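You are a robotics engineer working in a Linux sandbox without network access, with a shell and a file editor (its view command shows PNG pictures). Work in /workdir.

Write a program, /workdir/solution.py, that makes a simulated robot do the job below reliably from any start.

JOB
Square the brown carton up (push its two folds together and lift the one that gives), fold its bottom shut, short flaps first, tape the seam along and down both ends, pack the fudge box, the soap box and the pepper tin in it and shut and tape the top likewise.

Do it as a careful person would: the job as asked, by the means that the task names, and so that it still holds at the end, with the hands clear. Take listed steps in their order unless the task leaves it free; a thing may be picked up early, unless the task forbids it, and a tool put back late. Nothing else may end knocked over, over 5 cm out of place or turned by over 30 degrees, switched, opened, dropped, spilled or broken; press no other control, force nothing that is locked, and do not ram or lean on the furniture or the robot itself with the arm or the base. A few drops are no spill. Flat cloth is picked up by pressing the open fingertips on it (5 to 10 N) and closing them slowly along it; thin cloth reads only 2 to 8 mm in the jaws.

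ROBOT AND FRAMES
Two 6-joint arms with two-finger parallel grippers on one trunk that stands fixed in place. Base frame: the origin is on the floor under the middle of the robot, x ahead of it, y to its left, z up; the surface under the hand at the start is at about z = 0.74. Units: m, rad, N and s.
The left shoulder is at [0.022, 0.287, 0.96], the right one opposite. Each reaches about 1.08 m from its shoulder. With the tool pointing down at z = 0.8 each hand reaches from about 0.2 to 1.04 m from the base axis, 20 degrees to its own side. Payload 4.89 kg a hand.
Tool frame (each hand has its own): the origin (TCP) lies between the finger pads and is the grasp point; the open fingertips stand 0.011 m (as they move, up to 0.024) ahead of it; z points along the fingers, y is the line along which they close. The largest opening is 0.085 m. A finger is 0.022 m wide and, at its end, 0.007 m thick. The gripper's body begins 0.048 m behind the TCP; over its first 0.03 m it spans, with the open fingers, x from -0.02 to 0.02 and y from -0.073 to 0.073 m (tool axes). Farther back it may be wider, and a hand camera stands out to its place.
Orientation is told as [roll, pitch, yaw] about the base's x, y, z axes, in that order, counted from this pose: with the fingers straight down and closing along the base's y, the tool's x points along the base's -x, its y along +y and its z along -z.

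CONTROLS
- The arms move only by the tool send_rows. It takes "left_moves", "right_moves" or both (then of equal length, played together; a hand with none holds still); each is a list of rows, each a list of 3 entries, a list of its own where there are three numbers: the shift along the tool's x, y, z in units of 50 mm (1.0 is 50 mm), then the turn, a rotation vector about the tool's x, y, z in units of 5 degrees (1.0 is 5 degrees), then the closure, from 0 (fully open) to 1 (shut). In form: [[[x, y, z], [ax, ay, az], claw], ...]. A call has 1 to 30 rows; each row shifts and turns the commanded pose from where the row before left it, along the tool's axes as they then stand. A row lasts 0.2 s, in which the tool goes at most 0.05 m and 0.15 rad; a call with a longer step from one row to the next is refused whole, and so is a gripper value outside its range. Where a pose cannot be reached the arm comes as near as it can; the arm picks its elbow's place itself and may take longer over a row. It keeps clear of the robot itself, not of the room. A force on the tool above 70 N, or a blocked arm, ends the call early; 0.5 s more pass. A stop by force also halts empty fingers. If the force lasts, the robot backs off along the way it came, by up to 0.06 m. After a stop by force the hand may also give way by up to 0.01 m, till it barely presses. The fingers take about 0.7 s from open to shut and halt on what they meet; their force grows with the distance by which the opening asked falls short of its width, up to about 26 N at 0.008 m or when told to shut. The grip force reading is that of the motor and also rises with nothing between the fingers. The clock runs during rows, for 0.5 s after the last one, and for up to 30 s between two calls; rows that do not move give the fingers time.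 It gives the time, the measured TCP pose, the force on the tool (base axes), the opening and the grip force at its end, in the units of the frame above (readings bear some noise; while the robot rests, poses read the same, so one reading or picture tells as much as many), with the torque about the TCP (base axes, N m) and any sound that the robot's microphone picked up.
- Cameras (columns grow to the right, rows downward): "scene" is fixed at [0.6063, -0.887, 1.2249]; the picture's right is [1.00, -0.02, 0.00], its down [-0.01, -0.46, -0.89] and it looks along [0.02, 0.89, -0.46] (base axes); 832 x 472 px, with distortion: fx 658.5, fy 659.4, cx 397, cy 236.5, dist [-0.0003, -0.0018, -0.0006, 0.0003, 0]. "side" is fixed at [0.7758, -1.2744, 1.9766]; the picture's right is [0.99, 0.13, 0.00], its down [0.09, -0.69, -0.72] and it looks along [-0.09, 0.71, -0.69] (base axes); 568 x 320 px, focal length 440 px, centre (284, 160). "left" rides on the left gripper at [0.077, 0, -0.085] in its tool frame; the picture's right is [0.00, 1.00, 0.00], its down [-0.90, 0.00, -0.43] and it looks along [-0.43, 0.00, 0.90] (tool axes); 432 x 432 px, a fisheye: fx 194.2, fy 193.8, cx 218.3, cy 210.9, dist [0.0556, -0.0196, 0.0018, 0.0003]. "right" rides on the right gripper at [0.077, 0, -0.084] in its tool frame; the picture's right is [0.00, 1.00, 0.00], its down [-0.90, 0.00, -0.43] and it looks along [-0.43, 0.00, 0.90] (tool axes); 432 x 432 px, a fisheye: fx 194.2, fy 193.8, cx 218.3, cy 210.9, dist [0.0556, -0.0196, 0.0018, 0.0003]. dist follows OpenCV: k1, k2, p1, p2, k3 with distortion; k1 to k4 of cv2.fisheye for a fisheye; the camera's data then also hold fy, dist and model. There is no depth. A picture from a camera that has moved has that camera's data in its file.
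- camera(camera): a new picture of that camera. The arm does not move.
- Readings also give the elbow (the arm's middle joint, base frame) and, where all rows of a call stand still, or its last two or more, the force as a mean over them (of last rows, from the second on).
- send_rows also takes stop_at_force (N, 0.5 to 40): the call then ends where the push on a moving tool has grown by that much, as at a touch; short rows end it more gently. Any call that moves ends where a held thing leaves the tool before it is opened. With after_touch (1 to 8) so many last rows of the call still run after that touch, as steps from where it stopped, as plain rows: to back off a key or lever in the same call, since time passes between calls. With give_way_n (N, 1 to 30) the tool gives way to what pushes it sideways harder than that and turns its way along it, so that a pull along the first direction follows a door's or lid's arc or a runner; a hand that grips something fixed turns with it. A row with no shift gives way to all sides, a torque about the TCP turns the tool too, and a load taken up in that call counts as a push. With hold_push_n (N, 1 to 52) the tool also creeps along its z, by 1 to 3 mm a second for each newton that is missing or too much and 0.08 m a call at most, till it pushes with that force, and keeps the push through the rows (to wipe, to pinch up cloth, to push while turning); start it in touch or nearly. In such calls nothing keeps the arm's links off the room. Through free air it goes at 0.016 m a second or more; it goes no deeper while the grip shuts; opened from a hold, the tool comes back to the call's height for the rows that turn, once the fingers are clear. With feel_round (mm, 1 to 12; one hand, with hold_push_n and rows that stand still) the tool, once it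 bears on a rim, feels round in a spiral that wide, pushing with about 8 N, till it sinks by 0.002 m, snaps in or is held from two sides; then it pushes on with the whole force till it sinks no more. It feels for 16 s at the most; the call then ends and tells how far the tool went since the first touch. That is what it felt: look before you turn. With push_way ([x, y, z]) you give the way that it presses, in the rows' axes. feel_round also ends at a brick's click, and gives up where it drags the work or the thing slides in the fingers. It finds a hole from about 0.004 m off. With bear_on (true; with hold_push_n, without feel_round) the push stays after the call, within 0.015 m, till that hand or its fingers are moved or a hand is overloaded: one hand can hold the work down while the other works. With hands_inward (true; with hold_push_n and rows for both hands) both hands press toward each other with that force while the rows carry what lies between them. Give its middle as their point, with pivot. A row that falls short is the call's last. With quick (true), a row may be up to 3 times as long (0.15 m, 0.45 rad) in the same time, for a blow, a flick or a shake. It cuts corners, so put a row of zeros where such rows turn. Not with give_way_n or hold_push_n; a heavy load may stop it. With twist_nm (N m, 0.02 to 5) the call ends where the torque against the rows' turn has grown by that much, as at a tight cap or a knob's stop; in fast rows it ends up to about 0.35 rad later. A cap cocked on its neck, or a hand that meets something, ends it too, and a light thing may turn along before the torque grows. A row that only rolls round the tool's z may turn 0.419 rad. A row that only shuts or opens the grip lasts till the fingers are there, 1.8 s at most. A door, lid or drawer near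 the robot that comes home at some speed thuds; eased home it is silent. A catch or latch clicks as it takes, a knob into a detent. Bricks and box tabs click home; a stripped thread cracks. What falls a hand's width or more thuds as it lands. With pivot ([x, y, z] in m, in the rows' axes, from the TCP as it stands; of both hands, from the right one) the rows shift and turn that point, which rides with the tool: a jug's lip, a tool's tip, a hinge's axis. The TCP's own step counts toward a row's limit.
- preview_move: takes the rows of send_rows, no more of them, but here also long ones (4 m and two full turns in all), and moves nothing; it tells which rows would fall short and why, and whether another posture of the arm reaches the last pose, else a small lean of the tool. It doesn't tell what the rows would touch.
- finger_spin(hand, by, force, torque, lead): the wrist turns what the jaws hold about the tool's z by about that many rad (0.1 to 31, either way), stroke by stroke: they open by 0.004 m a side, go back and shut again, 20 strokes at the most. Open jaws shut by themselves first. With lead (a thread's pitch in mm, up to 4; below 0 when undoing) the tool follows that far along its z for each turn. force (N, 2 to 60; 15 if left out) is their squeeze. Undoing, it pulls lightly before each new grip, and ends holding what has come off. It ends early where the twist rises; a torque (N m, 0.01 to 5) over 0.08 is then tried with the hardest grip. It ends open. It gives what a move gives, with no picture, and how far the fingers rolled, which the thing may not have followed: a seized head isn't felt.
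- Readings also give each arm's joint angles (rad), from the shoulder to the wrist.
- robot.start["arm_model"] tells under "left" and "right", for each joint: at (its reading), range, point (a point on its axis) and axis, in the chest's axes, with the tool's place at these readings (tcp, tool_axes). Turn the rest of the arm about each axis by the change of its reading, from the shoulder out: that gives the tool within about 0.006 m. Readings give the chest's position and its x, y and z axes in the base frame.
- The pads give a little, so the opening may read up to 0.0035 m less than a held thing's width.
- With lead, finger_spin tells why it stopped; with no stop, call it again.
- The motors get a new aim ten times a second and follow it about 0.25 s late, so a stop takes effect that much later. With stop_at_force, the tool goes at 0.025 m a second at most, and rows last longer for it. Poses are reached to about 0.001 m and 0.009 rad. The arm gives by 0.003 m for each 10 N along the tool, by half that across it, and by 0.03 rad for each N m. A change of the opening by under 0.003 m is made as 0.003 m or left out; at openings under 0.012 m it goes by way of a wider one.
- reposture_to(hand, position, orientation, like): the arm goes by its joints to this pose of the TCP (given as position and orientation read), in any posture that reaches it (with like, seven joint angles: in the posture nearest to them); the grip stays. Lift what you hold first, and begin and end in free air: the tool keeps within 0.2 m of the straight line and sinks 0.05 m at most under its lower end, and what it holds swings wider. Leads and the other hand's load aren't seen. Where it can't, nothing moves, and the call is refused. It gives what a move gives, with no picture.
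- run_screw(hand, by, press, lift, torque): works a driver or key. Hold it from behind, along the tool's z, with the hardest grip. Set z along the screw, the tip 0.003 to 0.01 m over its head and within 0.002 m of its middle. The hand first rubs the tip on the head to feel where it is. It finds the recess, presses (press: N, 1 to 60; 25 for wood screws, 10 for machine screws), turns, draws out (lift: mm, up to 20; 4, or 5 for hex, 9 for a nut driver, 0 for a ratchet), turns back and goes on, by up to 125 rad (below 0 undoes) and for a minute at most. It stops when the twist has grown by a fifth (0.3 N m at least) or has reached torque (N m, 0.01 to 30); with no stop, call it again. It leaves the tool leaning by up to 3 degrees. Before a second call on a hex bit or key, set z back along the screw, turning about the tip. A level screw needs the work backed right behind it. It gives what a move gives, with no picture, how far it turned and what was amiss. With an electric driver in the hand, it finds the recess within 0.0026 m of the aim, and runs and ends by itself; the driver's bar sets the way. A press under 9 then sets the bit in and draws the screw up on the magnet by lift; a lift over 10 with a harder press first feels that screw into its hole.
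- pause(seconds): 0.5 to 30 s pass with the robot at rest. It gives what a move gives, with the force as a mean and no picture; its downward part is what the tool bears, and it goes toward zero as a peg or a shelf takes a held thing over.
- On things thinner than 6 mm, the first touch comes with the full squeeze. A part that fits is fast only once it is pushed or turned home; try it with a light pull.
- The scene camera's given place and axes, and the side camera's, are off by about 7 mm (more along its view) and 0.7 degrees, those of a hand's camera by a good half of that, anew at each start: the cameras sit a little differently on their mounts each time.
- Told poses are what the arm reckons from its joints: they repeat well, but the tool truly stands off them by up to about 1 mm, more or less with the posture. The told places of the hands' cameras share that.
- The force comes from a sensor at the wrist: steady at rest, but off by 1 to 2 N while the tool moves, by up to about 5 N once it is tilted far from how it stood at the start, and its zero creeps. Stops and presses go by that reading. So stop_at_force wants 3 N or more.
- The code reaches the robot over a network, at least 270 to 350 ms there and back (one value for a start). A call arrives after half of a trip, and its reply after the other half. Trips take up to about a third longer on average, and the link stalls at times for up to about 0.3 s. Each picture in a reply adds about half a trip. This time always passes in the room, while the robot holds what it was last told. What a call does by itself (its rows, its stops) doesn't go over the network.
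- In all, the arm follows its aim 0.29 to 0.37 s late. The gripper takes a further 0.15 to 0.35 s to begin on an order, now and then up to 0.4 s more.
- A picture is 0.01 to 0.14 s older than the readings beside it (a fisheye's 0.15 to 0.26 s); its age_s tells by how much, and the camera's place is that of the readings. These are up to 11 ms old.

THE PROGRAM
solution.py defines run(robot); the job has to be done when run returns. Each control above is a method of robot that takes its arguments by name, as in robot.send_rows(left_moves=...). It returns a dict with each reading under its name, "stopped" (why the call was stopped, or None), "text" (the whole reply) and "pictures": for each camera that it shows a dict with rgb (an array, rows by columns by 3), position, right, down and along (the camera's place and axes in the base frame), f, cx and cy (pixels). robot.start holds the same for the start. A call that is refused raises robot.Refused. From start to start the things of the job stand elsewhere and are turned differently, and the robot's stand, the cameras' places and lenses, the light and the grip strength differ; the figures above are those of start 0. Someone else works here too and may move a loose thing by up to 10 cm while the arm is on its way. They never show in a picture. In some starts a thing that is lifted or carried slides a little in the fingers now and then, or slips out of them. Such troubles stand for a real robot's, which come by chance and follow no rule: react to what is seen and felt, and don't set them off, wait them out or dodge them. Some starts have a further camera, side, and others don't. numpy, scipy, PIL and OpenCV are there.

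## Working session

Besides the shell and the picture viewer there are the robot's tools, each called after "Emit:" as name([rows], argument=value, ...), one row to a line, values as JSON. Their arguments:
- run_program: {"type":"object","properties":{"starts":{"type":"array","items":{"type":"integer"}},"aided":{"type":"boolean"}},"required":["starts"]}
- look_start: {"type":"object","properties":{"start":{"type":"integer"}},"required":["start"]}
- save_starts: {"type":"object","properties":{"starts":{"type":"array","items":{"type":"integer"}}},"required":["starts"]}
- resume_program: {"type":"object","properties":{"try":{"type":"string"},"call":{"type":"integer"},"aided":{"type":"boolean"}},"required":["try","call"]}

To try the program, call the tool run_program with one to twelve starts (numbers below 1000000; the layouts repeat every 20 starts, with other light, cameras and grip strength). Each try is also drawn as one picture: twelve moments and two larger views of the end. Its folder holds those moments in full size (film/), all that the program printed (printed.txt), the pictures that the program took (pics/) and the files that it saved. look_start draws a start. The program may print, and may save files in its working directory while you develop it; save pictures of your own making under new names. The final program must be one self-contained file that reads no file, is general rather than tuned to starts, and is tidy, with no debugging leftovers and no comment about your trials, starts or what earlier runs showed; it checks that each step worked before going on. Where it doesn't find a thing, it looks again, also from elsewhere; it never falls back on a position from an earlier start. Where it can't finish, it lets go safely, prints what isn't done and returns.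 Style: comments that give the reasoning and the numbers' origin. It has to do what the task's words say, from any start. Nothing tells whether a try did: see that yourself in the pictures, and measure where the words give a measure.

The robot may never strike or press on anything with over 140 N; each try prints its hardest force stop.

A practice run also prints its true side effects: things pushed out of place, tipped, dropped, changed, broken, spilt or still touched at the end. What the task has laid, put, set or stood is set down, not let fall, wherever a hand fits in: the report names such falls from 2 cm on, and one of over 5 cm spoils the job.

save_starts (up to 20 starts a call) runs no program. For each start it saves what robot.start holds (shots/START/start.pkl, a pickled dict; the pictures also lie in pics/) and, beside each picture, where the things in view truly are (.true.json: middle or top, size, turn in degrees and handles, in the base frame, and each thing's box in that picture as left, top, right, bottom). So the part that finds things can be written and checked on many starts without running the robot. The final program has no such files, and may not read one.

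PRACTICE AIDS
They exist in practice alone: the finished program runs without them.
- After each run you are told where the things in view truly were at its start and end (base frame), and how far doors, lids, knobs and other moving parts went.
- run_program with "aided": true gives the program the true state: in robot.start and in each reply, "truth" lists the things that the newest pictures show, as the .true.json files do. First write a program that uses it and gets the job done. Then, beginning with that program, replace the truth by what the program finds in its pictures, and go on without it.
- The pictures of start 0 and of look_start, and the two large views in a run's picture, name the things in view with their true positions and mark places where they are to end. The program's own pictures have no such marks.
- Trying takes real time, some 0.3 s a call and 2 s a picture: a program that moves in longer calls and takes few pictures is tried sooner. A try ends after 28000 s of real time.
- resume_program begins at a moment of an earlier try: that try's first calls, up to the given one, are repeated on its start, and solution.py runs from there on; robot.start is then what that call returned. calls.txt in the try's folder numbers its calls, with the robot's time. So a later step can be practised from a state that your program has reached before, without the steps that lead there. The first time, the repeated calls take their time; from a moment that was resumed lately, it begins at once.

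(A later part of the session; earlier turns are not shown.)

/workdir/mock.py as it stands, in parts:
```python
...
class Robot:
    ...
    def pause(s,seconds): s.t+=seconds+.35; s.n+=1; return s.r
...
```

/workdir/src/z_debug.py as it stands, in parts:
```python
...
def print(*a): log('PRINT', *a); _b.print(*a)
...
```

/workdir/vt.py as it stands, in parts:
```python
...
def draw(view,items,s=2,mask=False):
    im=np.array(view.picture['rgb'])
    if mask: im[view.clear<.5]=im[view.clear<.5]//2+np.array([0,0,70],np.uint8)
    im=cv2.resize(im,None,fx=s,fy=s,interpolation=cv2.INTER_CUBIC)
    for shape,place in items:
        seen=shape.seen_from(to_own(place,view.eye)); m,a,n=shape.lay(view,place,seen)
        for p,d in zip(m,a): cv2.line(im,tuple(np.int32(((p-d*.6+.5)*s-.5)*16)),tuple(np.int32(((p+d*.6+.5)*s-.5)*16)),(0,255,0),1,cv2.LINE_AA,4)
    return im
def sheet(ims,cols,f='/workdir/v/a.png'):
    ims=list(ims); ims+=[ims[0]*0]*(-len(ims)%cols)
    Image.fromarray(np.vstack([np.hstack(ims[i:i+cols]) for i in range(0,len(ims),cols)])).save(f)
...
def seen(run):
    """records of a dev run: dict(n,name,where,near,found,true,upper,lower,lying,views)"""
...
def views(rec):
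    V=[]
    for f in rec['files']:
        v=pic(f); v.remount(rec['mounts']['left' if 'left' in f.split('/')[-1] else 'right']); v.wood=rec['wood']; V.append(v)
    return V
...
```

Emit:
run_program(starts=[13,6,8,7,17,11], aided=true)

```text
start 13: the program ran to its end; ended at 1263 s after 585 calls; force stops 0; side effects: none; picture: runs/026_start13/film.png
truly, at the start (base frame, m): brown carton middle [0.633, -0.018, 0.742], turned -45.0 degrees; fudge box middle [0.385, 0.103, 0.767], turned -45.0 degrees; brown carton inside top [0.601, -0.049, 0.828], turned -45.0 degrees; soap box middle [0.463, 0.18, 0.766], turned -45.0 degrees; pepper tin middle [0.541, 0.258, 0.768], turned -45.0 degrees; brown carton back bottom flap middle [0.687, -0.204, 0.752], turned to 0.0 degrees (shut 90.0, open 0.0); brown carton right bottom flap middle [0.714, -0.226, 0.745], turned to -0.0 degrees (shut 90.0, open 0.0); brown carton back wall middle [0.753, -0.138, 0.752], turned to 178.0 degrees (shut 90.0, open 0.0); open gear bag middle [0.654, 0.421, 0.794]; brown carton back top flap middle [0.819, -0.071, 0.752], turned to 0.0 degrees (shut 90.0, open 0.0); brown carton front bottom flap middle [0.567, -0.084, 0.742], turned to 0.0 degrees (shut 90.0, open 0.0); narrow board middle [0.463, 0.18, 0.744], turned -45.0 degrees; brown carton left bottom flap middle [0.544, -0.056, 0.749], turned to 0.0 degrees (shut 90.0, open 0.0); red tape gun middle [0.936, -0.301, 0.769], turned 45.0 degrees; brown carton left wall middle [0.608, 0.007, 0.749], turned to 2.0 degrees (shut 90.0, open 0.0); brown carton front top flap middle [0.699, 0.049, 0.742], turned to 0.0 degrees (shut 90.0, open 0.0)
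truly, at the end (base frame, m): brown carton middle [0.682, 0.015, 0.792], turned -25.0 degrees; fudge box middle [0.646, -0.063, 0.761], turned -115.0 degrees; brown carton inside top [0.646, -0.064, 0.748], turned -25.0 degrees; soap box middle [0.63, -0.098, 0.796], turned -114.0 degrees; pepper tin middle [0.66, -0.027, 0.799], turned 47.0 degrees; brown carton left top flap middle [0.575, -0.031, 0.839], turned to 90.8 degrees (shut 90.0, open 0.0); brown carton right top flap middle [0.718, -0.097, 0.839], turned to 90.6 degrees (shut 90.0, open 0.0); brown carton back top flap middle [0.629, -0.104, 0.843], turned to 90.1 degrees (shut 90.0, open 0.0); brown carton front top flap middle [0.664, -0.024, 0.843], turned to 90.3 degrees (shut 90.0, open 0.0); brown carton left wall middle [0.535, -0.014, 0.792], turned to 89.4 degrees (shut 90.0, open 0.0); brown carton right wall middle [0.757, -0.115, 0.792], turned to 89.4 degrees (shut 90.0, open 0.0); brown carton back wall middle [0.611, -0.144, 0.792], turned to 90.6 degrees (shut 90.0, open 0.0); brown carton left bottom flap middle [0.575, -0.031, 0.745], turned to 89.7 degrees (shut 90.0, open 0.0); narrow board middle [0.463, 0.18, 0.744], turned -45.0 degrees; brown carton back bottom flap middle [0.629, -0.104, 0.742], turned to 90.0 degrees (shut 90.0, open 0.0); brown carton front bottom flap middle [0.664, -0.024, 0.742], turned to 90.0 degrees (shut 90.0, open 0.0)
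truly, parts that move: brown carton back bottom flap turns from 90 (shut) to 0 (open) degrees: 0 at the start, 0 to 90.3 on the way, 90 at the end; brown carton right bottom flap turns from 90 (shut) to 0 (open) degrees: -0 at the start, -0 to 156.5 on the way, 90.8 at the end; brown carton back wall turns from 90 (shut) to 0 (open) degrees: 178 at the start, 45.9 to 178 on the way, 90.6 at the end; brown carton back top flap turns from 90 (shut) to 0 (open) degrees: 0 at the start, 0 to 90.3 on the way, 90.1 at the end; brown carton front bottom flap turns from 90 (shut) to 0 (open) degrees: 0 at the start, 0 to 90.3 on the way, 90 at the end; brown carton left bottom flap turns from 90 (shut) to 0 (open) degrees: 0 at the start, 0 to 145.7 on the way, 89.7 at the end; brown carton left wall turns from 90 (shut) to 0 (open) degrees: 2 at the start, 2 to 134.1 on the way, 89.4 at the end; brown carton front top flap turns from 90 (shut) to 0 (open) degrees: 0 at the start, -0.1 to 90.3 on the way, 90.3 at the end
pack, try 1: the soap box has not come to stand
pack, try 2: the hand has come down on the soap box
pack, try 3: the soap box is not in its place
pack, try 4: the soap box has not come to stand
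pack, try 5: the soap box has not come to stand
pack, try 1: the pepper tin has not come to stand
DONE

start 6: the program ran to its end; ended at 964 s after 456 calls; force stops 0; side effects: none; picture: runs/026_start6/film.png
truly, at the start (base frame, m): brown carton middle [0.436, -0.131, 0.742], turned -72.0 degrees; fudge box middle [0.44, 0.16, 0.767], turned -88.0 degrees; brown carton inside top [0.394, -0.144, 0.828], turned -72.0 degrees; soap box middle [0.55, 0.163, 0.766], turned -88.0 degrees; pepper tin middle [0.66, 0.167, 0.768], turned -88.0 degrees; red tape gun middle [0.555, -0.462, 0.769], turned -3.0 degrees; narrow board middle [0.55, 0.163, 0.744], turned -88.0 degrees; open gear bag middle [0.81, 0.185, 0.794]; brown carton back top flap middle [0.577, -0.264, 0.752], turned to 0.0 degrees (shut 90.0, open 0.0); brown carton right wall middle [0.498, -0.326, 0.745], turned to 2.0 degrees (shut 90.0, open 0.0); brown carton back wall middle [0.488, -0.293, 0.752], turned to 178.0 degrees (shut 90.0, open 0.0); brown carton right bottom flap middle [0.413, -0.353, 0.745], turned to -0.0 degrees (shut 90.0, open 0.0); brown carton back bottom flap middle [0.398, -0.321, 0.752], turned to 0.0 degrees (shut 90.0, open 0.0); teal shorts middle [0.847, -0.484, 0.773], its own corners (two of the hem, then the upper outer ends) [[0.798, -0.473, 0.741], [0.804, -0.591, 0.741], [0.913, -0.605, 0.744], [0.939, -0.455, 0.743]], the middle of its top edge [0.868, -0.56, 0.741], 18% lying open; carton leaflet middle [0.847, -0.123, 0.873], turned -90.0 degrees; brown carton front top flap middle [0.526, -0.102, 0.742], turned to 0.0 degrees (shut 90.0, open 0.0)
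truly, at the end (base frame, m): brown carton middle [0.459, -0.241, 0.876], turned -21.0 degrees; fudge box middle [0.44, 0.16, 0.767], turned -88.0 degrees; brown carton inside top [0.49, -0.16, 0.921], turned -21.0 degrees; soap box middle [0.55, 0.163, 0.766], turned -88.0 degrees; pepper tin middle [0.66, 0.167, 0.768], turned -88.0 degrees; brown carton back bottom flap middle [0.51, -0.121, 0.927], turned to 90.3 degrees (shut 90.0, open 0.0); brown carton back wall middle [0.526, -0.081, 0.876], turned to 91.5 degrees (shut 90.0, open 0.0); brown carton front bottom flap middle [0.475, -0.201, 0.927], turned to 90.3 degrees (shut 90.0, open 0.0); brown carton right bottom flap middle [0.566, -0.189, 0.923], turned to 90.7 degrees (shut 90.0, open 0.0); brown carton left bottom flap middle [0.419, -0.133, 0.92], turned to 94.6 degrees (shut 90.0, open 0.0); brown carton right wall middle [0.606, -0.205, 0.876], turned to 88.5 degrees (shut 90.0, open 0.0); brown carton left wall middle [0.379, -0.117, 0.876], turned to 88.5 degrees (shut 90.0, open 0.0); brown carton back top flap middle [0.526, -0.081, 0.783], turned to 1.0 degrees (shut 90.0, open 0.0); brown carton front top flap middle [0.459, -0.241, 0.783], turned to 0.7 degrees (shut 90.0, open 0.0); red tape gun middle [0.558, -0.464, 0.769], turned -3.0 degrees; brown carton right top flap middle [0.606, -0.205, 0.787], turned to 0.0 degrees (shut 90.0, open 0.0)
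truly, parts that move: brown carton back top flap turns from 90 (shut) to 0 (open) degrees: 0 at the start, -0.7 to 1.1 on the way, 1 at the end; brown carton right wall turns from 90 (shut) to 0 (open) degrees: 2 at the start, 2 to 133.6 on the way, 88.5 at the end; brown carton back wall turns from 90 (shut) to 0 (open) degrees: 178 at the start, 46.4 to 178 on the way, 91.5 at the end; brown carton right bottom flap turns from 90 (shut) to 0 (open) degrees: -0 at the start, -0 to 145.7 on the way, 90.7 at the end; brown carton back bottom flap turns from 90 (shut) to 0 (open) degrees: 0 at the start, 0 to 90.3 on the way, 90.3 at the end; brown carton front top flap turns from 90 (shut) to 0 (open) degrees: 0 at the start, 0 to 2.1 on the way, 0.7 at the end; brown carton left top flap turns from 90 (shut) to 0 (open) degrees: 0 at the start, 0 to 0 on the way, 0 at the end; brown carton left wall turns from 90 (shut) to 0 (open) degrees: 2 at the start, 2 to 133.6 on the way, 88.5 at the end
tape, try 1: the tape does not cover the seam and both ends
tape, try 2: the tape does not cover the seam and both ends
tape, try 3: the tape does not cover the seam and both ends
FAILED Trouble('the tape does not cover the seam and both ends')

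start 8: the program ran to its end; ended at 856 s after 356 calls; force stops 0; side effects: none; picture: runs/026_start8/film.png
truly, at the start (base frame, m): brown carton middle [0.622, -0.053, 0.742], turned -50.0 degrees; fudge box middle [0.521, 0.309, 0.767], turned 134.0 degrees; brown carton inside top [0.588, -0.081, 0.828], turned -50.0 degrees; soap box middle [0.442, 0.233, 0.766], turned 134.0 degrees; pepper tin middle [0.363, 0.156, 0.768], turned 134.0 degrees; open gear bag middle [0.619, 0.386, 0.794]; carton leaflet middle [0.816, 0.142, 0.873], turned -55.0 degrees; brown carton back bottom flap middle [0.659, -0.243, 0.752], turned to 0.0 degrees (shut 90.0, open 0.0); brown carton front bottom flap middle [0.55, -0.113, 0.742], turned to 0.0 degrees (shut 90.0, open 0.0); brown carton left bottom flap middle [0.53, -0.083, 0.749], turned to 0.0 degrees (shut 90.0, open 0.0); brown carton right bottom flap middle [0.684, -0.268, 0.745], turned to -0.0 degrees (shut 90.0, open 0.0); narrow board middle [0.442, 0.233, 0.744], turned 134.0 degrees; brown carton back wall middle [0.731, -0.183, 0.752], turned to 178.0 degrees (shut 90.0, open 0.0); brown carton left wall middle [0.599, -0.026, 0.749], turned to 2.0 degrees (shut 90.0, open 0.0); brown carton right wall middle [0.753, -0.21, 0.745], turned to 2.0 degrees (shut 90.0, open 0.0); brown carton left top flap middle [0.668, 0.032, 0.749], turned to 0.0 degrees (shut 90.0, open 0.0)
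truly, at the end (base frame, m): brown carton middle [0.533, -0.185, 0.876], turned -29.0 degrees; fudge box middle [0.521, 0.309, 0.767], turned 134.0 degrees; brown carton inside top [0.575, -0.109, 0.921], turned -29.0 degrees; soap box middle [0.442, 0.233, 0.766], turned 134.0 degrees; pepper tin middle [0.363, 0.156, 0.768], turned 134.0 degrees; brown carton left bottom flap middle [0.509, -0.074, 0.923], turned to 90.0 degrees (shut 90.0, open 0.0); brown carton back bottom flap middle [0.606, -0.067, 0.953], turned to 53.4 degrees (shut 90.0, open 0.0); brown carton left wall middle [0.472, -0.051, 0.876], turned to 87.7 degrees (shut 90.0, open 0.0); brown carton back wall middle [0.623, -0.036, 0.876], turned to 92.3 degrees (shut 90.0, open 0.0); brown carton right wall middle [0.685, -0.17, 0.876], turned to 87.7 degrees (shut 90.0, open 0.0); brown carton right bottom flap middle [0.648, -0.148, 0.921], turned to 92.5 degrees (shut 90.0, open 0.0); brown carton front bottom flap middle [0.55, -0.155, 0.953], turned to 53.4 degrees (shut 90.0, open 0.0); red tape gun middle [0.784, -0.212, 0.767], turned 84.0 degrees; brown carton left top flap middle [0.472, -0.051, 0.787], turned to 0.0 degrees (shut 90.0, open 0.0); brown carton back top flap middle [0.623, -0.037, 0.783], turned to 1.1 degrees (shut 90.0, open 0.0); brown carton right top flap middle [0.684, -0.17, 0.787], turned to -0.0 degrees (shut 90.0, open 0.0)
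truly, parts that move: brown carton back bottom flap turns from 90 (shut) to 0 (open) degrees: 0 at the start, 0 to 90.3 on the way, 53.4 at the end; brown carton front bottom flap turns from 90 (shut) to 0 (open) degrees: 0 at the start, 0 to 90.3 on the way, 53.4 at the end; brown carton left bottom flap turns from 90 (shut) to 0 (open) degrees: 0 at the start, 0 to 148.8 on the way, 90 at the end; brown carton right bottom flap turns from 90 (shut) to 0 (open) degrees: -0 at the start, -0 to 153.8 on the way, 92.5 at the end; brown carton back wall turns from 90 (shut) to 0 (open) degrees: 178 at the start, 45.5 to 178 on the way, 92.3 at the end; brown carton left wall turns from 90 (shut) to 0 (open) degrees: 2 at the start, 2 to 134.5 on the way, 87.7 at the end; brown carton right wall turns from 90 (shut) to 0 (open) degrees: 2 at the start, 2 to 134.5 on the way, 87.7 at the end; brown carton left top flap turns from 90 (shut) to 0 (open) degrees: 0 at the start, 0 to 0 on the way, 0 at the end
tape, try 1: what the hand held has left it
take gun, try 1: a place is out of reach
take gun, try 2: the tape gun is not found
take gun, try 3: a place is out of reach
take gun, try 4: the tape gun is not found
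tape, try 2: the tape gun is not found
take gun, try 1: a place is out of reach
take gun, try 2: the arms would meet
take gun, try 3: a place is out of reach
take gun, try 4: the tape gun is not found
tape, try 3: the tape gun is not found
FAILED Trouble('the tape gun is not found')

start 7: the program ran to its end; ended at 602 s after 283 calls; force stops 0; side effects: none; picture: runs/026_start7/film.png
truly, at the start (base frame, m): brown carton middle [0.633, -0.088, 0.742], turned -45.0 degrees; fudge box middle [0.539, 0.241, 0.767], turned 144.0 degrees; brown carton inside top [0.601, -0.12, 0.828], turned -45.0 degrees; soap box middle [0.474, 0.153, 0.766], turned 144.0 degrees; pepper tin middle [0.409, 0.064, 0.768], turned 144.0 degrees; open gear bag middle [0.654, 0.35, 0.794]; brown carton front bottom flap middle [0.567, -0.155, 0.742], turned to 0.0 degrees (shut 90.0, open 0.0); brown carton left bottom flap middle [0.544, -0.127, 0.749], turned to 0.0 degrees (shut 90.0, open 0.0); brown carton back bottom flap middle [0.687, -0.275, 0.752], turned to 0.0 degrees (shut 90.0, open 0.0); carton leaflet middle [0.908, 0.152, 0.873], turned -45.0 degrees; brown carton right bottom flap middle [0.714, -0.297, 0.745], turned to -0.0 degrees (shut 90.0, open 0.0); narrow board middle [0.474, 0.153, 0.744], turned 144.0 degrees; brown carton left wall middle [0.608, -0.064, 0.749], turned to 2.0 degrees (shut 90.0, open 0.0); brown carton back wall middle [0.753, -0.209, 0.752], turned to 178.0 degrees (shut 90.0, open 0.0); brown carton right wall middle [0.778, -0.234, 0.745], turned to 2.0 degrees (shut 90.0, open 0.0); brown carton left top flap middle [0.672, 0.0, 0.749], turned to 0.0 degrees (shut 90.0, open 0.0)
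truly, at the end (base frame, m): brown carton middle [0.885, 0.033, 0.792], turned -45.0 degrees; fudge box middle [0.539, 0.241, 0.767], turned 144.0 degrees; brown carton inside top [0.824, -0.028, 0.748], turned -45.0 degrees; soap box middle [0.474, 0.153, 0.766], turned 144.0 degrees; pepper tin middle [0.409, 0.064, 0.768], turned 144.0 degrees; brown carton right top flap middle [0.91, -0.115, 0.882], turned to 0.0 degrees (shut 90.0, open 0.0); brown carton left top flap middle [0.738, 0.058, 0.882], turned to -0.0 degrees (shut 90.0, open 0.0); brown carton back top flap middle [0.763, -0.09, 0.886], turned to 0.5 degrees (shut 90.0, open 0.0); brown carton right wall middle [0.91, -0.115, 0.792], turned to 89.6 degrees (shut 90.0, open 0.0); red tape gun middle [0.939, -0.374, 0.769], turned 45.0 degrees; brown carton left wall middle [0.738, 0.058, 0.792], turned to 89.6 degrees (shut 90.0, open 0.0); brown carton back wall middle [0.763, -0.09, 0.792], turned to 90.4 degrees (shut 90.0, open 0.0); narrow board middle [0.474, 0.153, 0.744], turned 144.0 degrees; brown carton right bottom flap middle [0.879, -0.084, 0.746], turned to 89.9 degrees (shut 90.0, open 0.0); brown carton front top flap middle [0.884, 0.033, 0.886], turned to 1.0 degrees (shut 90.0, open 0.0); brown carton left bottom flap middle [0.768, 0.027, 0.746], turned to 89.9 degrees (shut 90.0, open 0.0)
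truly, parts that move: brown carton front bottom flap turns from 90 (shut) to 0 (open) degrees: 0 at the start, 0 to 90.4 on the way, 90.2 at the end; brown carton left bottom flap turns from 90 (shut) to 0 (open) degrees: 0 at the start, 0 to 152 on the way, 89.9 at the end; brown carton back bottom flap turns from 90 (shut) to 0 (open) degrees: 0 at the start, 0 to 90.4 on the way, 90.2 at the end; brown carton right bottom flap turns from 90 (shut) to 0 (open) degrees: -0 at the start, -0 to 149.3 on the way, 89.9 at the end; brown carton left wall turns from 90 (shut) to 0 (open) degrees: 2 at the start, 2 to 134.9 on the way, 89.6 at the end; brown carton back wall turns from 90 (shut) to 0 (open) degrees: 178 at the start, 45.1 to 178 on the way, 90.4 at the end; brown carton right wall turns from 90 (shut) to 0 (open) degrees: 2 at the start, 2 to 134.9 on the way, 89.6 at the end; brown carton left top flap turns from 90 (shut) to 0 (open) degrees: 0 at the start, 0 to 0 on the way, -0 at the end
fold long flaps, try 1: what the hand held has left it
turn over, try 1: the carton has not turned over
turn over, try 2: a place is out of reach
turn over, try 3: a place is out of reach
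turn over, try 4: a place is out of reach
FAILED Trouble('a place is out of reach')

start 17: the program ran to its end; ended at 694 s after 333 calls; force stops 0; side effects: none; picture: runs/026_start17/film.png
truly, at the start (base frame, m): brown carton middle [0.647, -0.104, 0.742], turned -39.0 degrees; fudge box middle [0.404, 0.011, 0.767], turned -41.0 degrees; brown carton inside top [0.619, -0.139, 0.828], turned -39.0 degrees; soap box middle [0.476, 0.095, 0.766], turned -41.0 degrees; pepper tin middle [0.548, 0.178, 0.768], turned -41.0 degrees; open gear bag middle [0.654, 0.35, 0.794]; brown carton back bottom flap middle [0.72, -0.284, 0.752], turned to 0.0 degrees (shut 90.0, open 0.0); brown carton front bottom flap middle [0.588, -0.177, 0.742], turned to 0.0 degrees (shut 90.0, open 0.0); brown carton right bottom flap middle [0.75, -0.303, 0.745], turned to -0.0 degrees (shut 90.0, open 0.0); brown carton left bottom flap middle [0.563, -0.152, 0.749], turned to 0.0 degrees (shut 90.0, open 0.0); brown carton back wall middle [0.779, -0.211, 0.752], turned to 178.0 degrees (shut 90.0, open 0.0); carton leaflet middle [0.901, 0.126, 0.873], turned -40.0 degrees; brown carton right wall middle [0.807, -0.233, 0.745], turned to 2.0 degrees (shut 90.0, open 0.0); brown carton left wall middle [0.62, -0.082, 0.749], turned to 2.0 degrees (shut 90.0, open 0.0); narrow board middle [0.476, 0.095, 0.744], turned -41.0 degrees; brown carton left top flap middle [0.677, -0.012, 0.749], turned to 0.0 degrees (shut 90.0, open 0.0)
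truly, at the end (base frame, m): brown carton middle [0.703, -0.075, 0.792], turned -26.0 degrees; fudge box middle [0.404, 0.011, 0.767], turned -41.0 degrees; brown carton inside top [0.666, -0.154, 0.748], turned -26.0 degrees; soap box middle [0.476, 0.095, 0.766], turned -41.0 degrees; pepper tin middle [0.548, 0.178, 0.768], turned -41.0 degrees; brown carton right top flap middle [0.776, -0.206, 0.882], turned to 1.5 degrees (shut 90.0, open 0.0); brown carton left top flap middle [0.558, -0.102, 0.882], turned to 1.4 degrees (shut 90.0, open 0.0); brown carton front top flap middle [0.703, -0.076, 0.886], turned to 0.4 degrees (shut 90.0, open 0.0); brown carton right wall middle [0.777, -0.207, 0.792], turned to 89.0 degrees (shut 90.0, open 0.0); brown carton left wall middle [0.557, -0.102, 0.792], turned to 89.0 degrees (shut 90.0, open 0.0); brown carton back top flap middle [0.631, -0.232, 0.886], turned to 1.1 degrees (shut 90.0, open 0.0); red tape gun middle [0.932, -0.331, 0.769], turned 53.0 degrees; narrow board middle [0.476, 0.095, 0.744], turned -41.0 degrees; brown carton left bottom flap middle [0.596, -0.12, 0.746], turned to 89.8 degrees (shut 90.0, open 0.0); brown carton right bottom flap middle [0.737, -0.189, 0.746], turned to 89.8 degrees (shut 90.0, open 0.0); brown carton back wall middle [0.631, -0.233, 0.792], turned to 91.0 degrees (shut 90.0, open 0.0)
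truly, parts that move: brown carton back bottom flap turns from 90 (shut) to 0 (open) degrees: 0 at the start, 0 to 90.3 on the way, 90 at the end; brown carton front bottom flap turns from 90 (shut) to 0 (open) degrees: 0 at the start, 0 to 90.3 on the way, 90.1 at the end; brown carton right bottom flap turns from 90 (shut) to 0 (open) degrees: -0 at the start, -0 to 153.4 on the way, 89.8 at the end; brown carton left bottom flap turns from 90 (shut) to 0 (open) degrees: 0 at the start, 0 to 147.7 on the way, 89.8 at the end; brown carton back wall turns from 90 (shut) to 0 (open) degrees: 178 at the start, 45.2 to 178 on the way, 91 at the end; brown carton right wall turns from 90 (shut) to 0 (open) degrees: 2 at the start, 2 to 134.8 on the way, 89 at the end; brown carton left wall turns from 90 (shut) to 0 (open) degrees: 2 at the start, 2 to 134.8 on the way, 89 at the end; brown carton left top flap turns from 90 (shut) to 0 (open) degrees: 0 at the start, 0 to 7.3 on the way, 1.4 at the end
square up, try 1: a hand has come down on something
pack, try 1: a place is out of reach
pack, try 2: a place is out of reach
pack, try 3: a place is out of reach
pack, try 4: a place is out of reach
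pack, try 5: a place is out of reach
pack, try 6: a place is out of reach
FAILED Trouble('a place is out of reach')

start 11: the program ran to its end; ended at 1116 s after 526 calls; force stops 0; side effects: none; picture: runs/026_start11/film.png
truly, at the start (base frame, m): brown carton middle [0.612, -0.04, 0.742], turned -41.0 degrees; fudge box middle [0.35, 0.058, 0.767], turned -52.0 degrees; brown carton inside top [0.583, -0.073, 0.828], turned -41.0 degrees; soap box middle [0.437, 0.125, 0.766], turned -52.0 degrees; pepper tin middle [0.524, 0.193, 0.768], turned -52.0 degrees; brown carton back bottom flap middle [0.678, -0.222, 0.752], turned to 0.0 degrees (shut 90.0, open 0.0); brown carton right bottom flap middle [0.707, -0.243, 0.745], turned to -0.0 degrees (shut 90.0, open 0.0); brown carton back wall middle [0.74, -0.152, 0.752], turned to 178.0 degrees (shut 90.0, open 0.0); brown carton right wall middle [0.766, -0.175, 0.745], turned to 2.0 degrees (shut 90.0, open 0.0); red tape gun middle [0.854, -0.293, 0.769], turned 33.0 degrees; open gear bag middle [0.619, 0.386, 0.794]; brown carton front bottom flap middle [0.55, -0.11, 0.742], turned to 0.0 degrees (shut 90.0, open 0.0); brown carton back top flap middle [0.802, -0.081, 0.752], turned to 0.0 degrees (shut 90.0, open 0.0); narrow board middle [0.437, 0.125, 0.744], turned -52.0 degrees; brown carton left bottom flap middle [0.527, -0.084, 0.749], turned to 0.0 degrees (shut 90.0, open 0.0); brown carton left wall middle [0.586, -0.016, 0.749], turned to 2.0 degrees (shut 90.0, open 0.0)
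truly, at the end (base frame, m): brown carton middle [0.667, -0.036, 0.792], turned -25.0 degrees; fudge box middle [0.629, -0.114, 0.761], turned -115.0 degrees; brown carton inside top [0.63, -0.114, 0.748], turned -25.0 degrees; soap box middle [0.609, -0.149, 0.796], turned -115.0 degrees; pepper tin middle [0.648, -0.073, 0.799], turned 32.0 degrees; brown carton left top flap middle [0.558, -0.081, 0.839], turned to 90.8 degrees (shut 90.0, open 0.0); brown carton right top flap middle [0.701, -0.147, 0.838], turned to 91.1 degrees (shut 90.0, open 0.0); brown carton back top flap middle [0.61, -0.153, 0.843], turned to 90.1 degrees (shut 90.0, open 0.0); brown carton front top flap middle [0.649, -0.075, 0.843], turned to 90.3 degrees (shut 90.0, open 0.0); brown carton left wall middle [0.519, -0.063, 0.792], turned to 90.4 degrees (shut 90.0, open 0.0); brown carton right wall middle [0.74, -0.166, 0.792], turned to 90.4 degrees (shut 90.0, open 0.0); brown carton back wall middle [0.592, -0.193, 0.792], turned to 89.6 degrees (shut 90.0, open 0.0); brown carton left bottom flap middle [0.558, -0.081, 0.745], turned to 89.7 degrees (shut 90.0, open 0.0); red tape gun middle [0.867, -0.319, 0.769], turned 36.0 degrees; narrow board middle [0.437, 0.125, 0.744], turned -52.0 degrees; brown carton back bottom flap middle [0.61, -0.153, 0.742], turned to 90.0 degrees (shut 90.0, open 0.0)
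truly, parts that move: brown carton back bottom flap turns from 90 (shut) to 0 (open) degrees: 0 at the start, 0 to 90.4 on the way, 90 at the end; brown carton right bottom flap turns from 90 (shut) to 0 (open) degrees: -0 at the start, -0 to 149.4 on the way, 89.7 at the end; brown carton back wall turns from 90 (shut) to 0 (open) degrees: 178 at the start, 46.2 to 178 on the way, 89.6 at the end; brown carton right wall turns from 90 (shut) to 0 (open) degrees: 2 at the start, 2 to 133.8 on the way, 90.4 at the end; brown carton front bottom flap turns from 90 (shut) to 0 (open) degrees: 0 at the start, 0 to 90.3 on the way, 90 at the end; brown carton back top flap turns from 90 (shut) to 0 (open) degrees: 0 at the start, 0 to 90.3 on the way, 90.1 at the end; brown carton left bottom flap turns from 90 (shut) to 0 (open) degrees: 0 at the start, 0 to 152.8 on the way, 89.7 at the end; brown carton left wall turns from 90 (shut) to 0 (open) degrees: 2 at the start, 2 to 133.8 on the way, 90.4 at the end
survey, try 1: the fudge box is not found
pack, try 1: the soap box has not come to stand
DONE
```

```bash
cd /workdir; cp -r src src_026; L() { grep -v "roll \|'touch'\]$\|(old)" runs/026_start$1/log.txt | cut -c1-160; }; echo == 13; L 13 | sed -n '/>> pack fudge/,/>> fold_short/p' | cut -c1-125; echo == 11;  L 11 | sed -n '/>> pack soap/,/>> fold_short/p' | cut -c1-125
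```

```text
== 13
 542 253 >> pack fudge box
 549 257 pick<pack fudge box [0.76] True 0.009 moved [-0 1 -0.2] err [1 -0 -0.2]
 566 266 find_carton<pack carton 0.60/121 moved [1 0 -0.7] err [-2 -2 -0.2] 
 566 266 check_goods<pack slip 0.68/40 [ 1.2  1.  -0.2] true dz dx [0. 2. 0.]
 587 274 find_carton<pack carton 0.61/119 moved [-0 -0 0.1] err [-2 -2 -0.1] 
 587 274 pack fudge box [0.74] True 0.004 moved [2 -1 -0.6] err [0 -1 -0.3]
 587 274 >> pack soap box
 595 278 pick<pack soap box [0.72] True 0.009 moved [-1 0 0.3] err [0 -0 -0.1]
 613 287 find_carton<pack carton 0.58/118 moved [0 0 -0.0] err [-1 -2 -0.1] 
 613 287 check_goods<pack slip 0.71/15 [ 2.  -0.3 -5.4] true dz dx [-2.  0.  0.]
 622 288 PRINT pack, try 1: the soap box has not come to stand
 651 297 >> pack soap box
 655 301 pick<pack soap box [0.7] True 0.009 moved [3 0 0.1] err [0 -0 -0.1]
 660 303 PRINT pack, try 2: the hand has come down on the soap box
 667 306 >> pack soap box
 672 310 pick<pack soap box [0.63] True 0.009 moved [25 66 1.0] err [0 -1 -0.1]
 675 313 pick<pack soap box [0.74] True 0.009 moved [-0 -0 0.3] err [1 -1 0.2]
 693 322 find_carton<pack carton 0.60/74 moved [0 -1 -0.0] err [-1 -2 -0.1] 
 693 322 check_goods<pack slip 0.68/23 [-1.1 -1.   3. ] true dz dx [-0.  0.  0.]
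 711 330 find_carton<pack carton 0.63/73 moved [-0 -0 -0.1] err [-2 -2 -0.2] 
 711 330 pack soap box [0.57] True 0.004 moved [1 1 -16.9] err [-1 -1 -16.5]
 711 330 PRINT pack, try 3: the soap box is not in its place
 720 333 >> pack soap box
 726 337 pick<pack soap box [0.63] True 0.04 moved [5 -0 16.6] err [-6 1 0.1]
 730 340 pick<pack soap box [0.63] True 0.04 moved [1 1 -0.4] err [-7 0 -0.4]
 745 349 find_carton<pack carton 0.59/73 moved [-0 0 0.0] err [-2 -2 -0.2] 
 745 349 check_goods<pack slip 0.50/13 [ 2.9 -2.7 -5.1] true dz dx [ 1. -7.  0.]
 749 350 PRINT pack, try 4: the soap box has not come to stand
 773 357 >> pack soap box
 779 361 pick<pack soap box [0.71] True 0.04 moved [3 3 3.0] err [1 -0 -0.4]
 794 370 find_carton<pack carton 0.60/73 moved [0 0 0.1] err [-1 -2 -0.0] 
 794 370 check_goods<pack slip 0.65/23 [ 1.1 -1.3 -0.4] true dz dx [ 0. -0.  0.]
 803 371 PRINT pack, try 5: the soap box has not come to stand
 829 380 >> pack soap box
 835 384 pick<pack soap box [0.76] True 0.04 moved [0 -1 -0.6] err [0 -0 0.0]
 850 393 find_carton<pack carton 0.59/74 moved [-0 -0 -0.1] err [-2 -2 -0.1] 
 850 393 check_goods<pack slip 0.71/25 [-1.6 -1.5  4.3] true dz dx [0. 0. 0.]
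 868 401 find_carton<pack carton 0.61/74 moved [-0 -0 -0.0] err [-2 -2 -0.2] 
 868 401 pack soap box [0.77] True 0.04 moved [-1 0 -0.5] err [1 -1 -1.2]
 868 401 >> pack pepper tin
 876 405 pick<pack pepper tin [0.73] True 0.009 moved [-0 1 0.0] err [-1 -1 48.7]
 894 414 find_carton<pack carton 0.50/97 moved [-1 5 0.3] err [-3 3 0.1] 
 894 414 check_goods<pack slip 0.53/8 [ 2.3 -0.1  1.2] true dz dx [1. 0. 0.]
 905 416 PRINT pack, try 1: the pepper tin has not come to stand
 933 425 >> pack pepper tin
 938 429 pick<pack pepper tin [0.69] True 0.009 moved [1 1 0.0] err [-1 -1 18.7]
 956 438 find_carton<pack carton 0.51/99 moved [-0 -0 -0.1] err [-3 3 -0.0] 
 956 438 check_goods<pack slip 0.55/9 [10.9 -6.2  6.8] true dz dx [-0. -1. -0.]
 975 446 find_carton<pack carton 0.51/98 moved [1 -0 -0.1] err [-2 3 -0.1] 
 975 446 pack pepper tin [0.64] True 0.004 moved [-8 2 0.0] err [15 2 18.5]
 975 446 >> fold_short_flaps
== 11
 678 322 >> pack soap box
 685 326 pick<pack soap box [0.64] True 0.009 moved [8 -0 0.5] err [-7 -0 -0.1]
 703 335 find_carton<pack carton 0.52/125 moved [-0 -0 -0.2] err [-4 -2 0.0] 
 703 335 check_goods<pack slip 0.65/12 [ 0.4 -5.5  2.5] true dz dx [-2. -8. -0.]
 707 336 PRINT pack, try 1: the soap box has not come to stand
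 736 345 >> pack soap box
 740 349 pick<pack soap box [0.7] True 0.009 moved [-2 -1 0.5] err [-0 -0 0.5]
 758 358 find_carton<pack carton 0.60/78 moved [0 -0 -0.1] err [-3 -2 -0.1] 
 758 358 check_goods<pack slip 0.68/25 [-0.1 -1.4  6.7] true dz dx [0. 0. 1.]
 777 366 find_carton<pack carton 0.54/80 moved [-0 -0 -0.1] err [-3 -2 -0.2] 
 777 366 pack soap box [0.65] True 0.04 moved [6 1 0.1] err [-9 1 0.0]
 777 366 >> pack pepper tin
 785 370 pick<pack pepper tin [0.73] True 0.009 moved [0 2 0.0] err [-0 -2 62.4]
 803 379 find_carton<pack carton 0.42/98 moved [5 7 0.1] err [1 5 -0.1] 
 803 379 check_goods<pack slip 0.57/14 [ 3.9 -5.1  2. ] true dz dx [-2. -3.  0.]
 823 387 find_carton<pack carton 0.47/100 moved [-0 -1 0.5] err [1 4 0.4] 
 823 387 pack pepper tin [0.7] True 0.004 moved [-8 -3 0.0] err [9 6 32.9]
 823 387 >> fold_short_flaps
```

```bash
cd /workdir; L() { grep -v "roll \|'touch'\]$" runs/026_start$1/log.txt | cut -c1-160; }; echo == 8; L 8 | sed -n '/>> tape/,$p' | head -32; echo == 7; L 7 | sed -n '/>> fold_long/,/>> tape/p'; L 7 | tail -19; echo == 17; L 17 | head -14;  L 17 | tail -20 | head -10; echo == 6; L 6 | grep -i "taped\|snap"
```

```text
== 8
 238 103 >> tape
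 244 107 find_carton<tape carton 0.58/128 moved [1 0 -0.0] err [1 1 -0.8] Bbf52 Bw92 fbf53 lw88 rbf93 rw88
 258 117 tape carton 0.55/62 (old)
 258 117 tape carton 0.43/106 moved [-1 1 -0.3] err [-0 1 -0.9] Bw92 lw88 rbf93 rw88
 258 117 >> take_gun
 267 120 spy_gun<take_gun<tape gun 0.65/54 True  moved [0 -5 0.2] err [-1 -1 -0.6]
 274 124 take_gun<tape gun 0.71/48 True  moved [-0 -2 1.9] err [-1 -3 1.3]
 283 129   ! tape ['heard: thud', 'stopped in row 30 (right hand): the held thing left the tool; the commanded pose is now the measured one']
 291 129 PRINT tape, try 1: what the hand held has left it
 291 130   ! free_hands ['stopped in row 4 (left hand): the held thing left the tool; the commanded pose is now the measured one']
 296 132 >> put_gun_back
 304 136 >> tape
 308 140 find_carton<tape carton 0.58/127 moved [-3 0 1.3] err [0 1 -0.4] Bbf53 Bw92 fbf53 lw88 rbf93 rw88
 323 150 tape carton 0.52/62 (old)
 323 150 tape carton 0.43/111 moved [1 0 -0.2] err [1 1 -0.4] Bw92 lw88 rbf93 rw88
 323 150 >> take_gun
 333 153 spy_gun<take_gun<tape gun 0.32/43 False  moved [-5 132 4.4] err [-5 3 -37.2]
 341 156 spy_gun<take_gun<tape gun 0.40/64 False  moved [-3 123 20.1] err [-9 -5 -21.5]
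 350 159 spy_gun<take_gun<tape gun 0.32/43 False  moved [-1 124 18.0] err [-7 -6 -23.6]
 358 162 spy_gun<take_gun<tape gun 0.41/41 True  moved [-142 -170 1.1] err [-308 -132 -40.5]
 358 162 PRINT take gun, try 1: a place is out of reach
 365 165 >> take_gun
 372 168 spy_gun<take_gun<tape gun 0.31/45 False  moved [-3 124 16.2] err [-8 -5 -25.4]
 382 171 spy_gun<take_gun<tape gun 0.42/64 True  moved [-4 124 20.5] err [-9 -5 -21.1]
 390 174 spy_gun<take_gun<tape gun 0.26/54 False  moved [0 3 -3.7] err [-8 -2 -24.9]
 398 177 spy_gun<take_gun<tape gun 0.41/64 True  moved [4 -0 1.6] err [-5 -6 -19.5]
 406 180 spy_gun<take_gun<tape gun 0.33/19 False  moved [-86 48 -85.8] err [-70 68 74.7]
 414 183 spy_gun<take_gun<tape gun 0.38/64 False  moved [-0 1 0.3] err [-5 -5 -19.2]
 423 186 spy_gun<take_gun<tape gun 0.28/54 False  moved [1 4 -6.2] err [-3 -3 -25.7]
 431 189 spy_gun<take_gun<tape gun 0.38/64 False  moved [-1 0 0.0] err [-5 -6 -19.5]
 439 192 spy_gun<take_gun<tape gun 0.36/30 False  moved [-50 39 15.1] err [-39 47 -4.4]
 447 195 spy_gun<take_gun<tape gun 0.37/64 False  moved [-0 4 -2.8] err [-4 -3 -22.3]
== 7
 180 75 >> fold_long_flaps
 187 79 find_carton<fold_long_flaps carton 0.59/75 moved [3 -2 0.7] err [1 -1 -0.2] lbf92
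 206 84   ! sweep_flaps<fold_long_flaps ['stopped in row 6 (left hand): the held thing left the tool; the commanded pose is now the measured one']
 208 84 PRINT fold long flaps, try 1: what the hand held has left it
 215 87 >> fold_long_flaps
 219 91 find_carton<fold_long_flaps carton 0.32/79 moved [-6 -10 4.2] err [-3 -2 4.0] Bbf52 fbf53 lbf92
 225 95 find_carton<fold_long_flaps carton 0.40/129 moved [-3 -4 0.0] err [-1 3 -0.1] Bbf52 fbf53 lbf92
 231 99 find_carton<fold_long_flaps carton 0.33/78 moved [-5 -4 -1.4] err [-3 4 -1.6] Bbf52 fbf53 lbf92
 237 103 find_carton<fold_long_flaps carton 0.39/129 moved [-4 -4 0.2] err [-2 4 0.1] Bbf52 fbf53 lbf92
 247 107 find_carton<fold_long_flaps carton 0.32/77 moved [2 -5 1.9] err [4 2 1.7] Bbf52 fbf53 lbf92
 253 111 find_carton<fold_long_flaps carton 0.40/129 moved [-4 -4 -0.1] err [-2 4 -0.3] Bbf52 fbf53 lbf92
 263 115 find_carton<fold_long_flaps carton 0.33/77 moved [5 -5 -1.2] err [4 -1 -1.5] Bbf52 fbf53 lbf92
 291 125 expect<fold_long_flaps carton 0.39/141 (old)
 291 125 expect<fold_long_flaps carton 0.53/140 moved [0 -1 -0.3] err [-2 2 -0.6] Bbf52 fbf53 lbf92
 291 125 >> tape
 503 236 tape carton 0.51/90 moved [-4 0 1.2] err [-2 2 -0.4] 
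 503 236 taped [1. 1. 1.]
 503 236 >> turn_over
 503 236 >> move_carton
 513 240 find_carton<carry<move_carton<turn_over carton 0.41/36 moved [-0 -4 2.4] err [-2 -2 1.9] 
 538 253 expect<move_carton<turn_over carton 0.52/91 moved [-1 3 -1.7] err [-1 1 -0.6] 
 538 253 expect<move_carton<turn_over carton 0.52/91 moved [-1 3 -1.7] err [-1 1 -0.6] 
 544 257 find_carton<carry<turn_over carton 0.47/40 moved [4 1 3.1] err [3 2 2.6] 
 555 262   ! carry<turn_over ['stopped in row 11 (left hand): the held thing left the tool; the commanded pose is now the measured one']
 577 271 expect<turn_over carton 0.27/96 (old)
 577 271 expect<turn_over carton 0.16/70 moved [-126 -36 -15.2] err [-147 -210 -19.1] 
 577 271 PRINT turn over, try 1: the carton has not turned over
 585 274 >> turn_over
 585 274 PRINT turn over, try 2: a place is out of reach
 591 277 >> turn_over
 591 277 PRINT turn over, try 3: a place is out of reach
 596 280 >> turn_over
 596 280 PRINT turn over, try 4: a place is out of reach
 602 283 FAILED Trouble('a place is out of reach') 
== 17
   0 0 >> survey
  21 15 mount [ 4.4 -0.4 -4.8 -5.2  3.1 -0.9] (136, 174)
  21 15 mount [ 2.1 -2.6 -2.1 -3.5  4.  -0.7] (208, 268)
  21 15   survey [-1 -1 0.1] [-0 2 -0.3] [-1 1 60.8] [-1 1 0.5] [-146 -69 -41.2] [0.   0.67 0.59 0.66 0.65 0.58 0.61 0.67 0.28 0.47 0.36 0.34] depth 0.42
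  21 15 >> square_up
  38 19 slide_flat<square_up flat 0.44/155 True  moved [1 2 -0.5] err [0 1 -0.4]
  63 33 slide_flat<square_up flat 0.48/154 True  moved [1 6 -0.5] err [-26 -55 -6.6]
  68 37 square_up flat 0.48/81 True  moved [-1 -1 -0.2] err [-0 -0 -0.8]
  74 39 PRINT square up, try 1: a hand has come down on something
  84 42 >> square_up
  90 46 slide_flat<square_up flat 0.46/158 True  moved [0 1 0.2] err [-0 1 -0.5]
  95 50 square_up flat 0.50/81 True  moved [-0 -2 -0.2] err [-0 -1 -0.8]
 150 70 skew 2 0.60 moved [-3 1 -0.3] err [-2 1 -0.6] Bw88 lw92 rw92
 150 70 >> turn_over
 602 289 pick<pack fudge box [0.23] False 0.009 moved [25 51 -52.8] err [-198 -91 86.0]
 608 292 pick<pack fudge box [0.47] True 0.0 moved [103 44 -8.3] err [-252 -34 -49.5]
 612 295 pick<pack fudge box [0.27] False 0.0 moved [21 4 0.8] err [-269 -21 -48.7]
 612 295 PRINT pack, try 1: a place is out of reach
 620 298 >> pack fudge box
 626 302 pick<pack fudge box [0.23] False 0.0 moved [25 4 0.8] err [-271 -18 -48.7]
 626 302 PRINT pack, try 2: a place is out of reach
 635 305 >> pack fudge box
 642 309 pick<pack fudge box [0.24] False 0.0 moved [26 5 0.8] err [-272 -17 -48.7]
 642 309 PRINT pack, try 3: a place is out of reach
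== 6
 440 203   ! move_roller<roll<lay_tape<tape ['heard: snap']
 500 228 taped [1.   1.   0.25]
 671 318   ! move_roller<roll<lay_tape<tape ['heard: snap']
 730 343 taped [1.   1.   0.25]
 897 428   ! move_roller<roll<lay_tape<tape ['heard: snap']
 956 453 taped [1.   1.   0.25]
```

```bash
cd /workdir && cat > t10.py <<'E'
from vt import *
ims=[]
for run,ns in (('026_start8',(120,153,156,174)),('026_start7',(257,271))):
    for r in seen(run):
        if r['n'] in ns:
            for v in views(r): ims.append(draw(v,[],1))
sheet(ims[:8],4)
E
python3 t10.py; sed -n 124,131p runs/026_start8/calls.txt; sed -n 257,266p runs/026_start7/calls.txt; ls runs/026_start7/film
```

```text
124 274.6 s camera
125 277.5 s send_rows
126 279.5 s send_rows
127 281.9 s send_rows
128 283.3 s pause
129 290.6 s send_rows
130 292.4 s send_rows
131 294.2 s send_rows
257 544.7 s camera
258 548.8 s send_rows
259 550.0 s pause
260 552.9 s send_rows
261 554.9 s send_rows
262 558.5 s send_rows
263 561.2 s send_rows
264 563.6 s send_rows
265 565.4 s send_rows
266 567.8 s send_rows
00_0s.png
01_38s.png
02_63s.png
03_93s.png
04_119s.png
05_149s.png
06_190s.png
07_246s.png
08_313s.png
09_391s.png
10_487s.png
11_602s.png
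```

View /workdir/v/a.png

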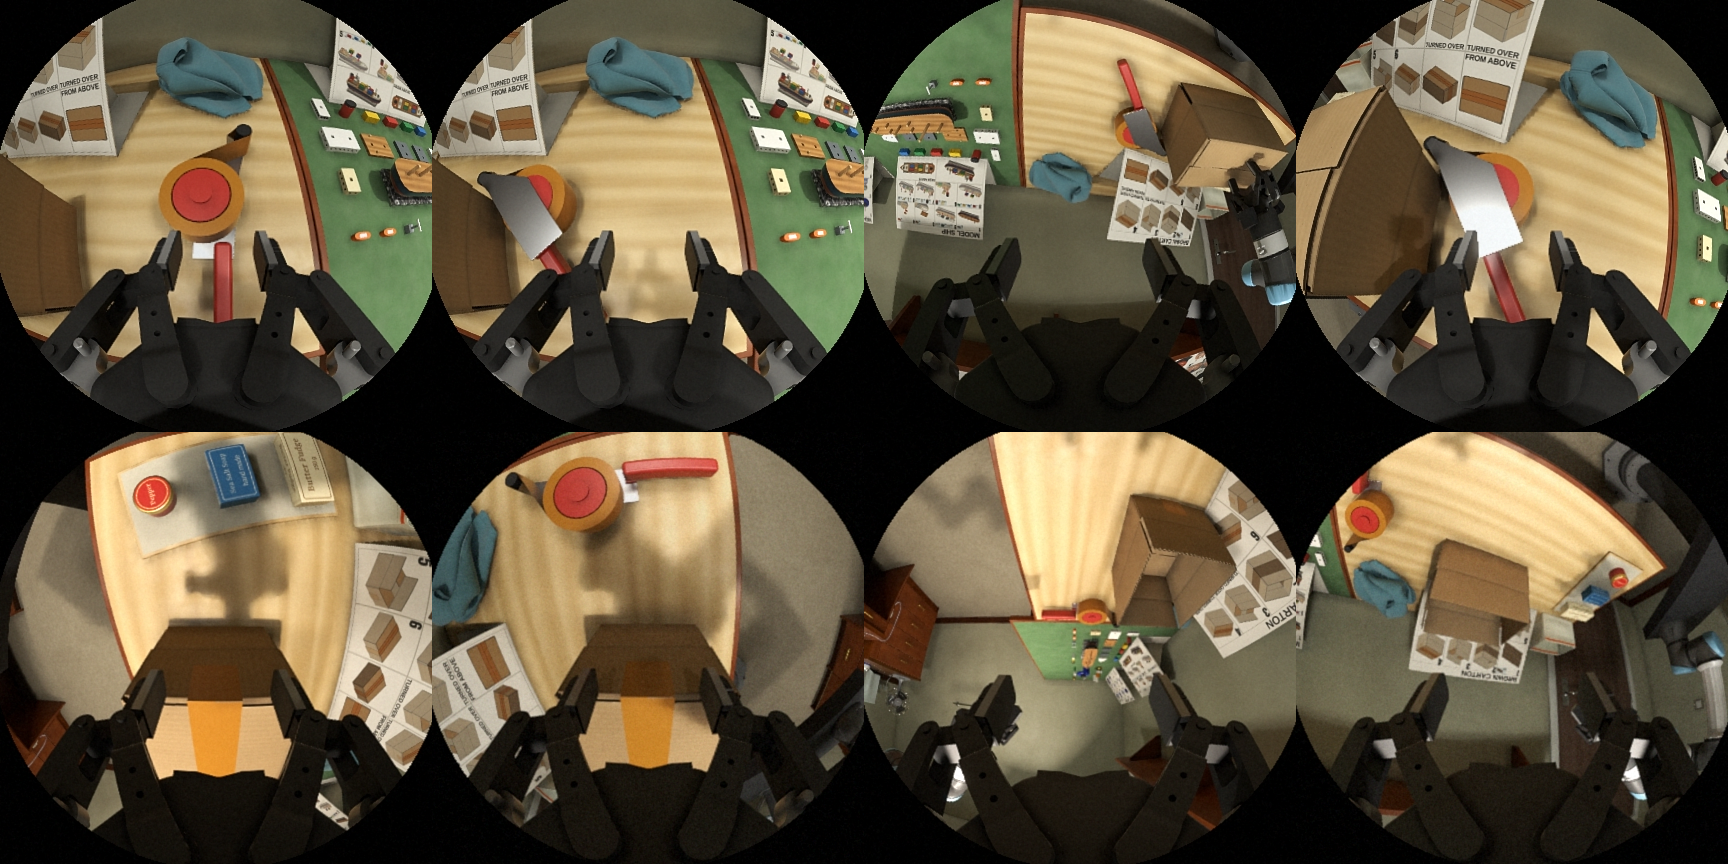

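```bash
cd /workdir && grep -A6 "^ *555 262" runs/026_start7/log.txt | cut -c1-200; cat > solution.py <<'E'
def run(robot):
    s=robot.start
    print(s['text'][:900])
    r=robot.pause(seconds=0.5); print(r['left_ft_force'],r['right_ft_force'])
    for c in ('scene','left','right'): robot.camera(camera=c)
E
```

```text
 555 262   ! carry<turn_over ['stopped in row 11 (left hand): the held thing left the tool; the commanded pose is now the measured one']
 558 263   ! release_carton<free_hands<turn_over ['touch']
 577 271 expect<turn_over carton 0.27/96 (old)
 577 271 expect<turn_over carton 0.16/70 moved [-126 -36 -15.2] err [-147 -210 -19.1] 
 577 271 PRINT turn over, try 1: the carton has not turned over
 585 274 >> turn_over
 585 274 PRINT turn over, try 2: a place is out of reach
```

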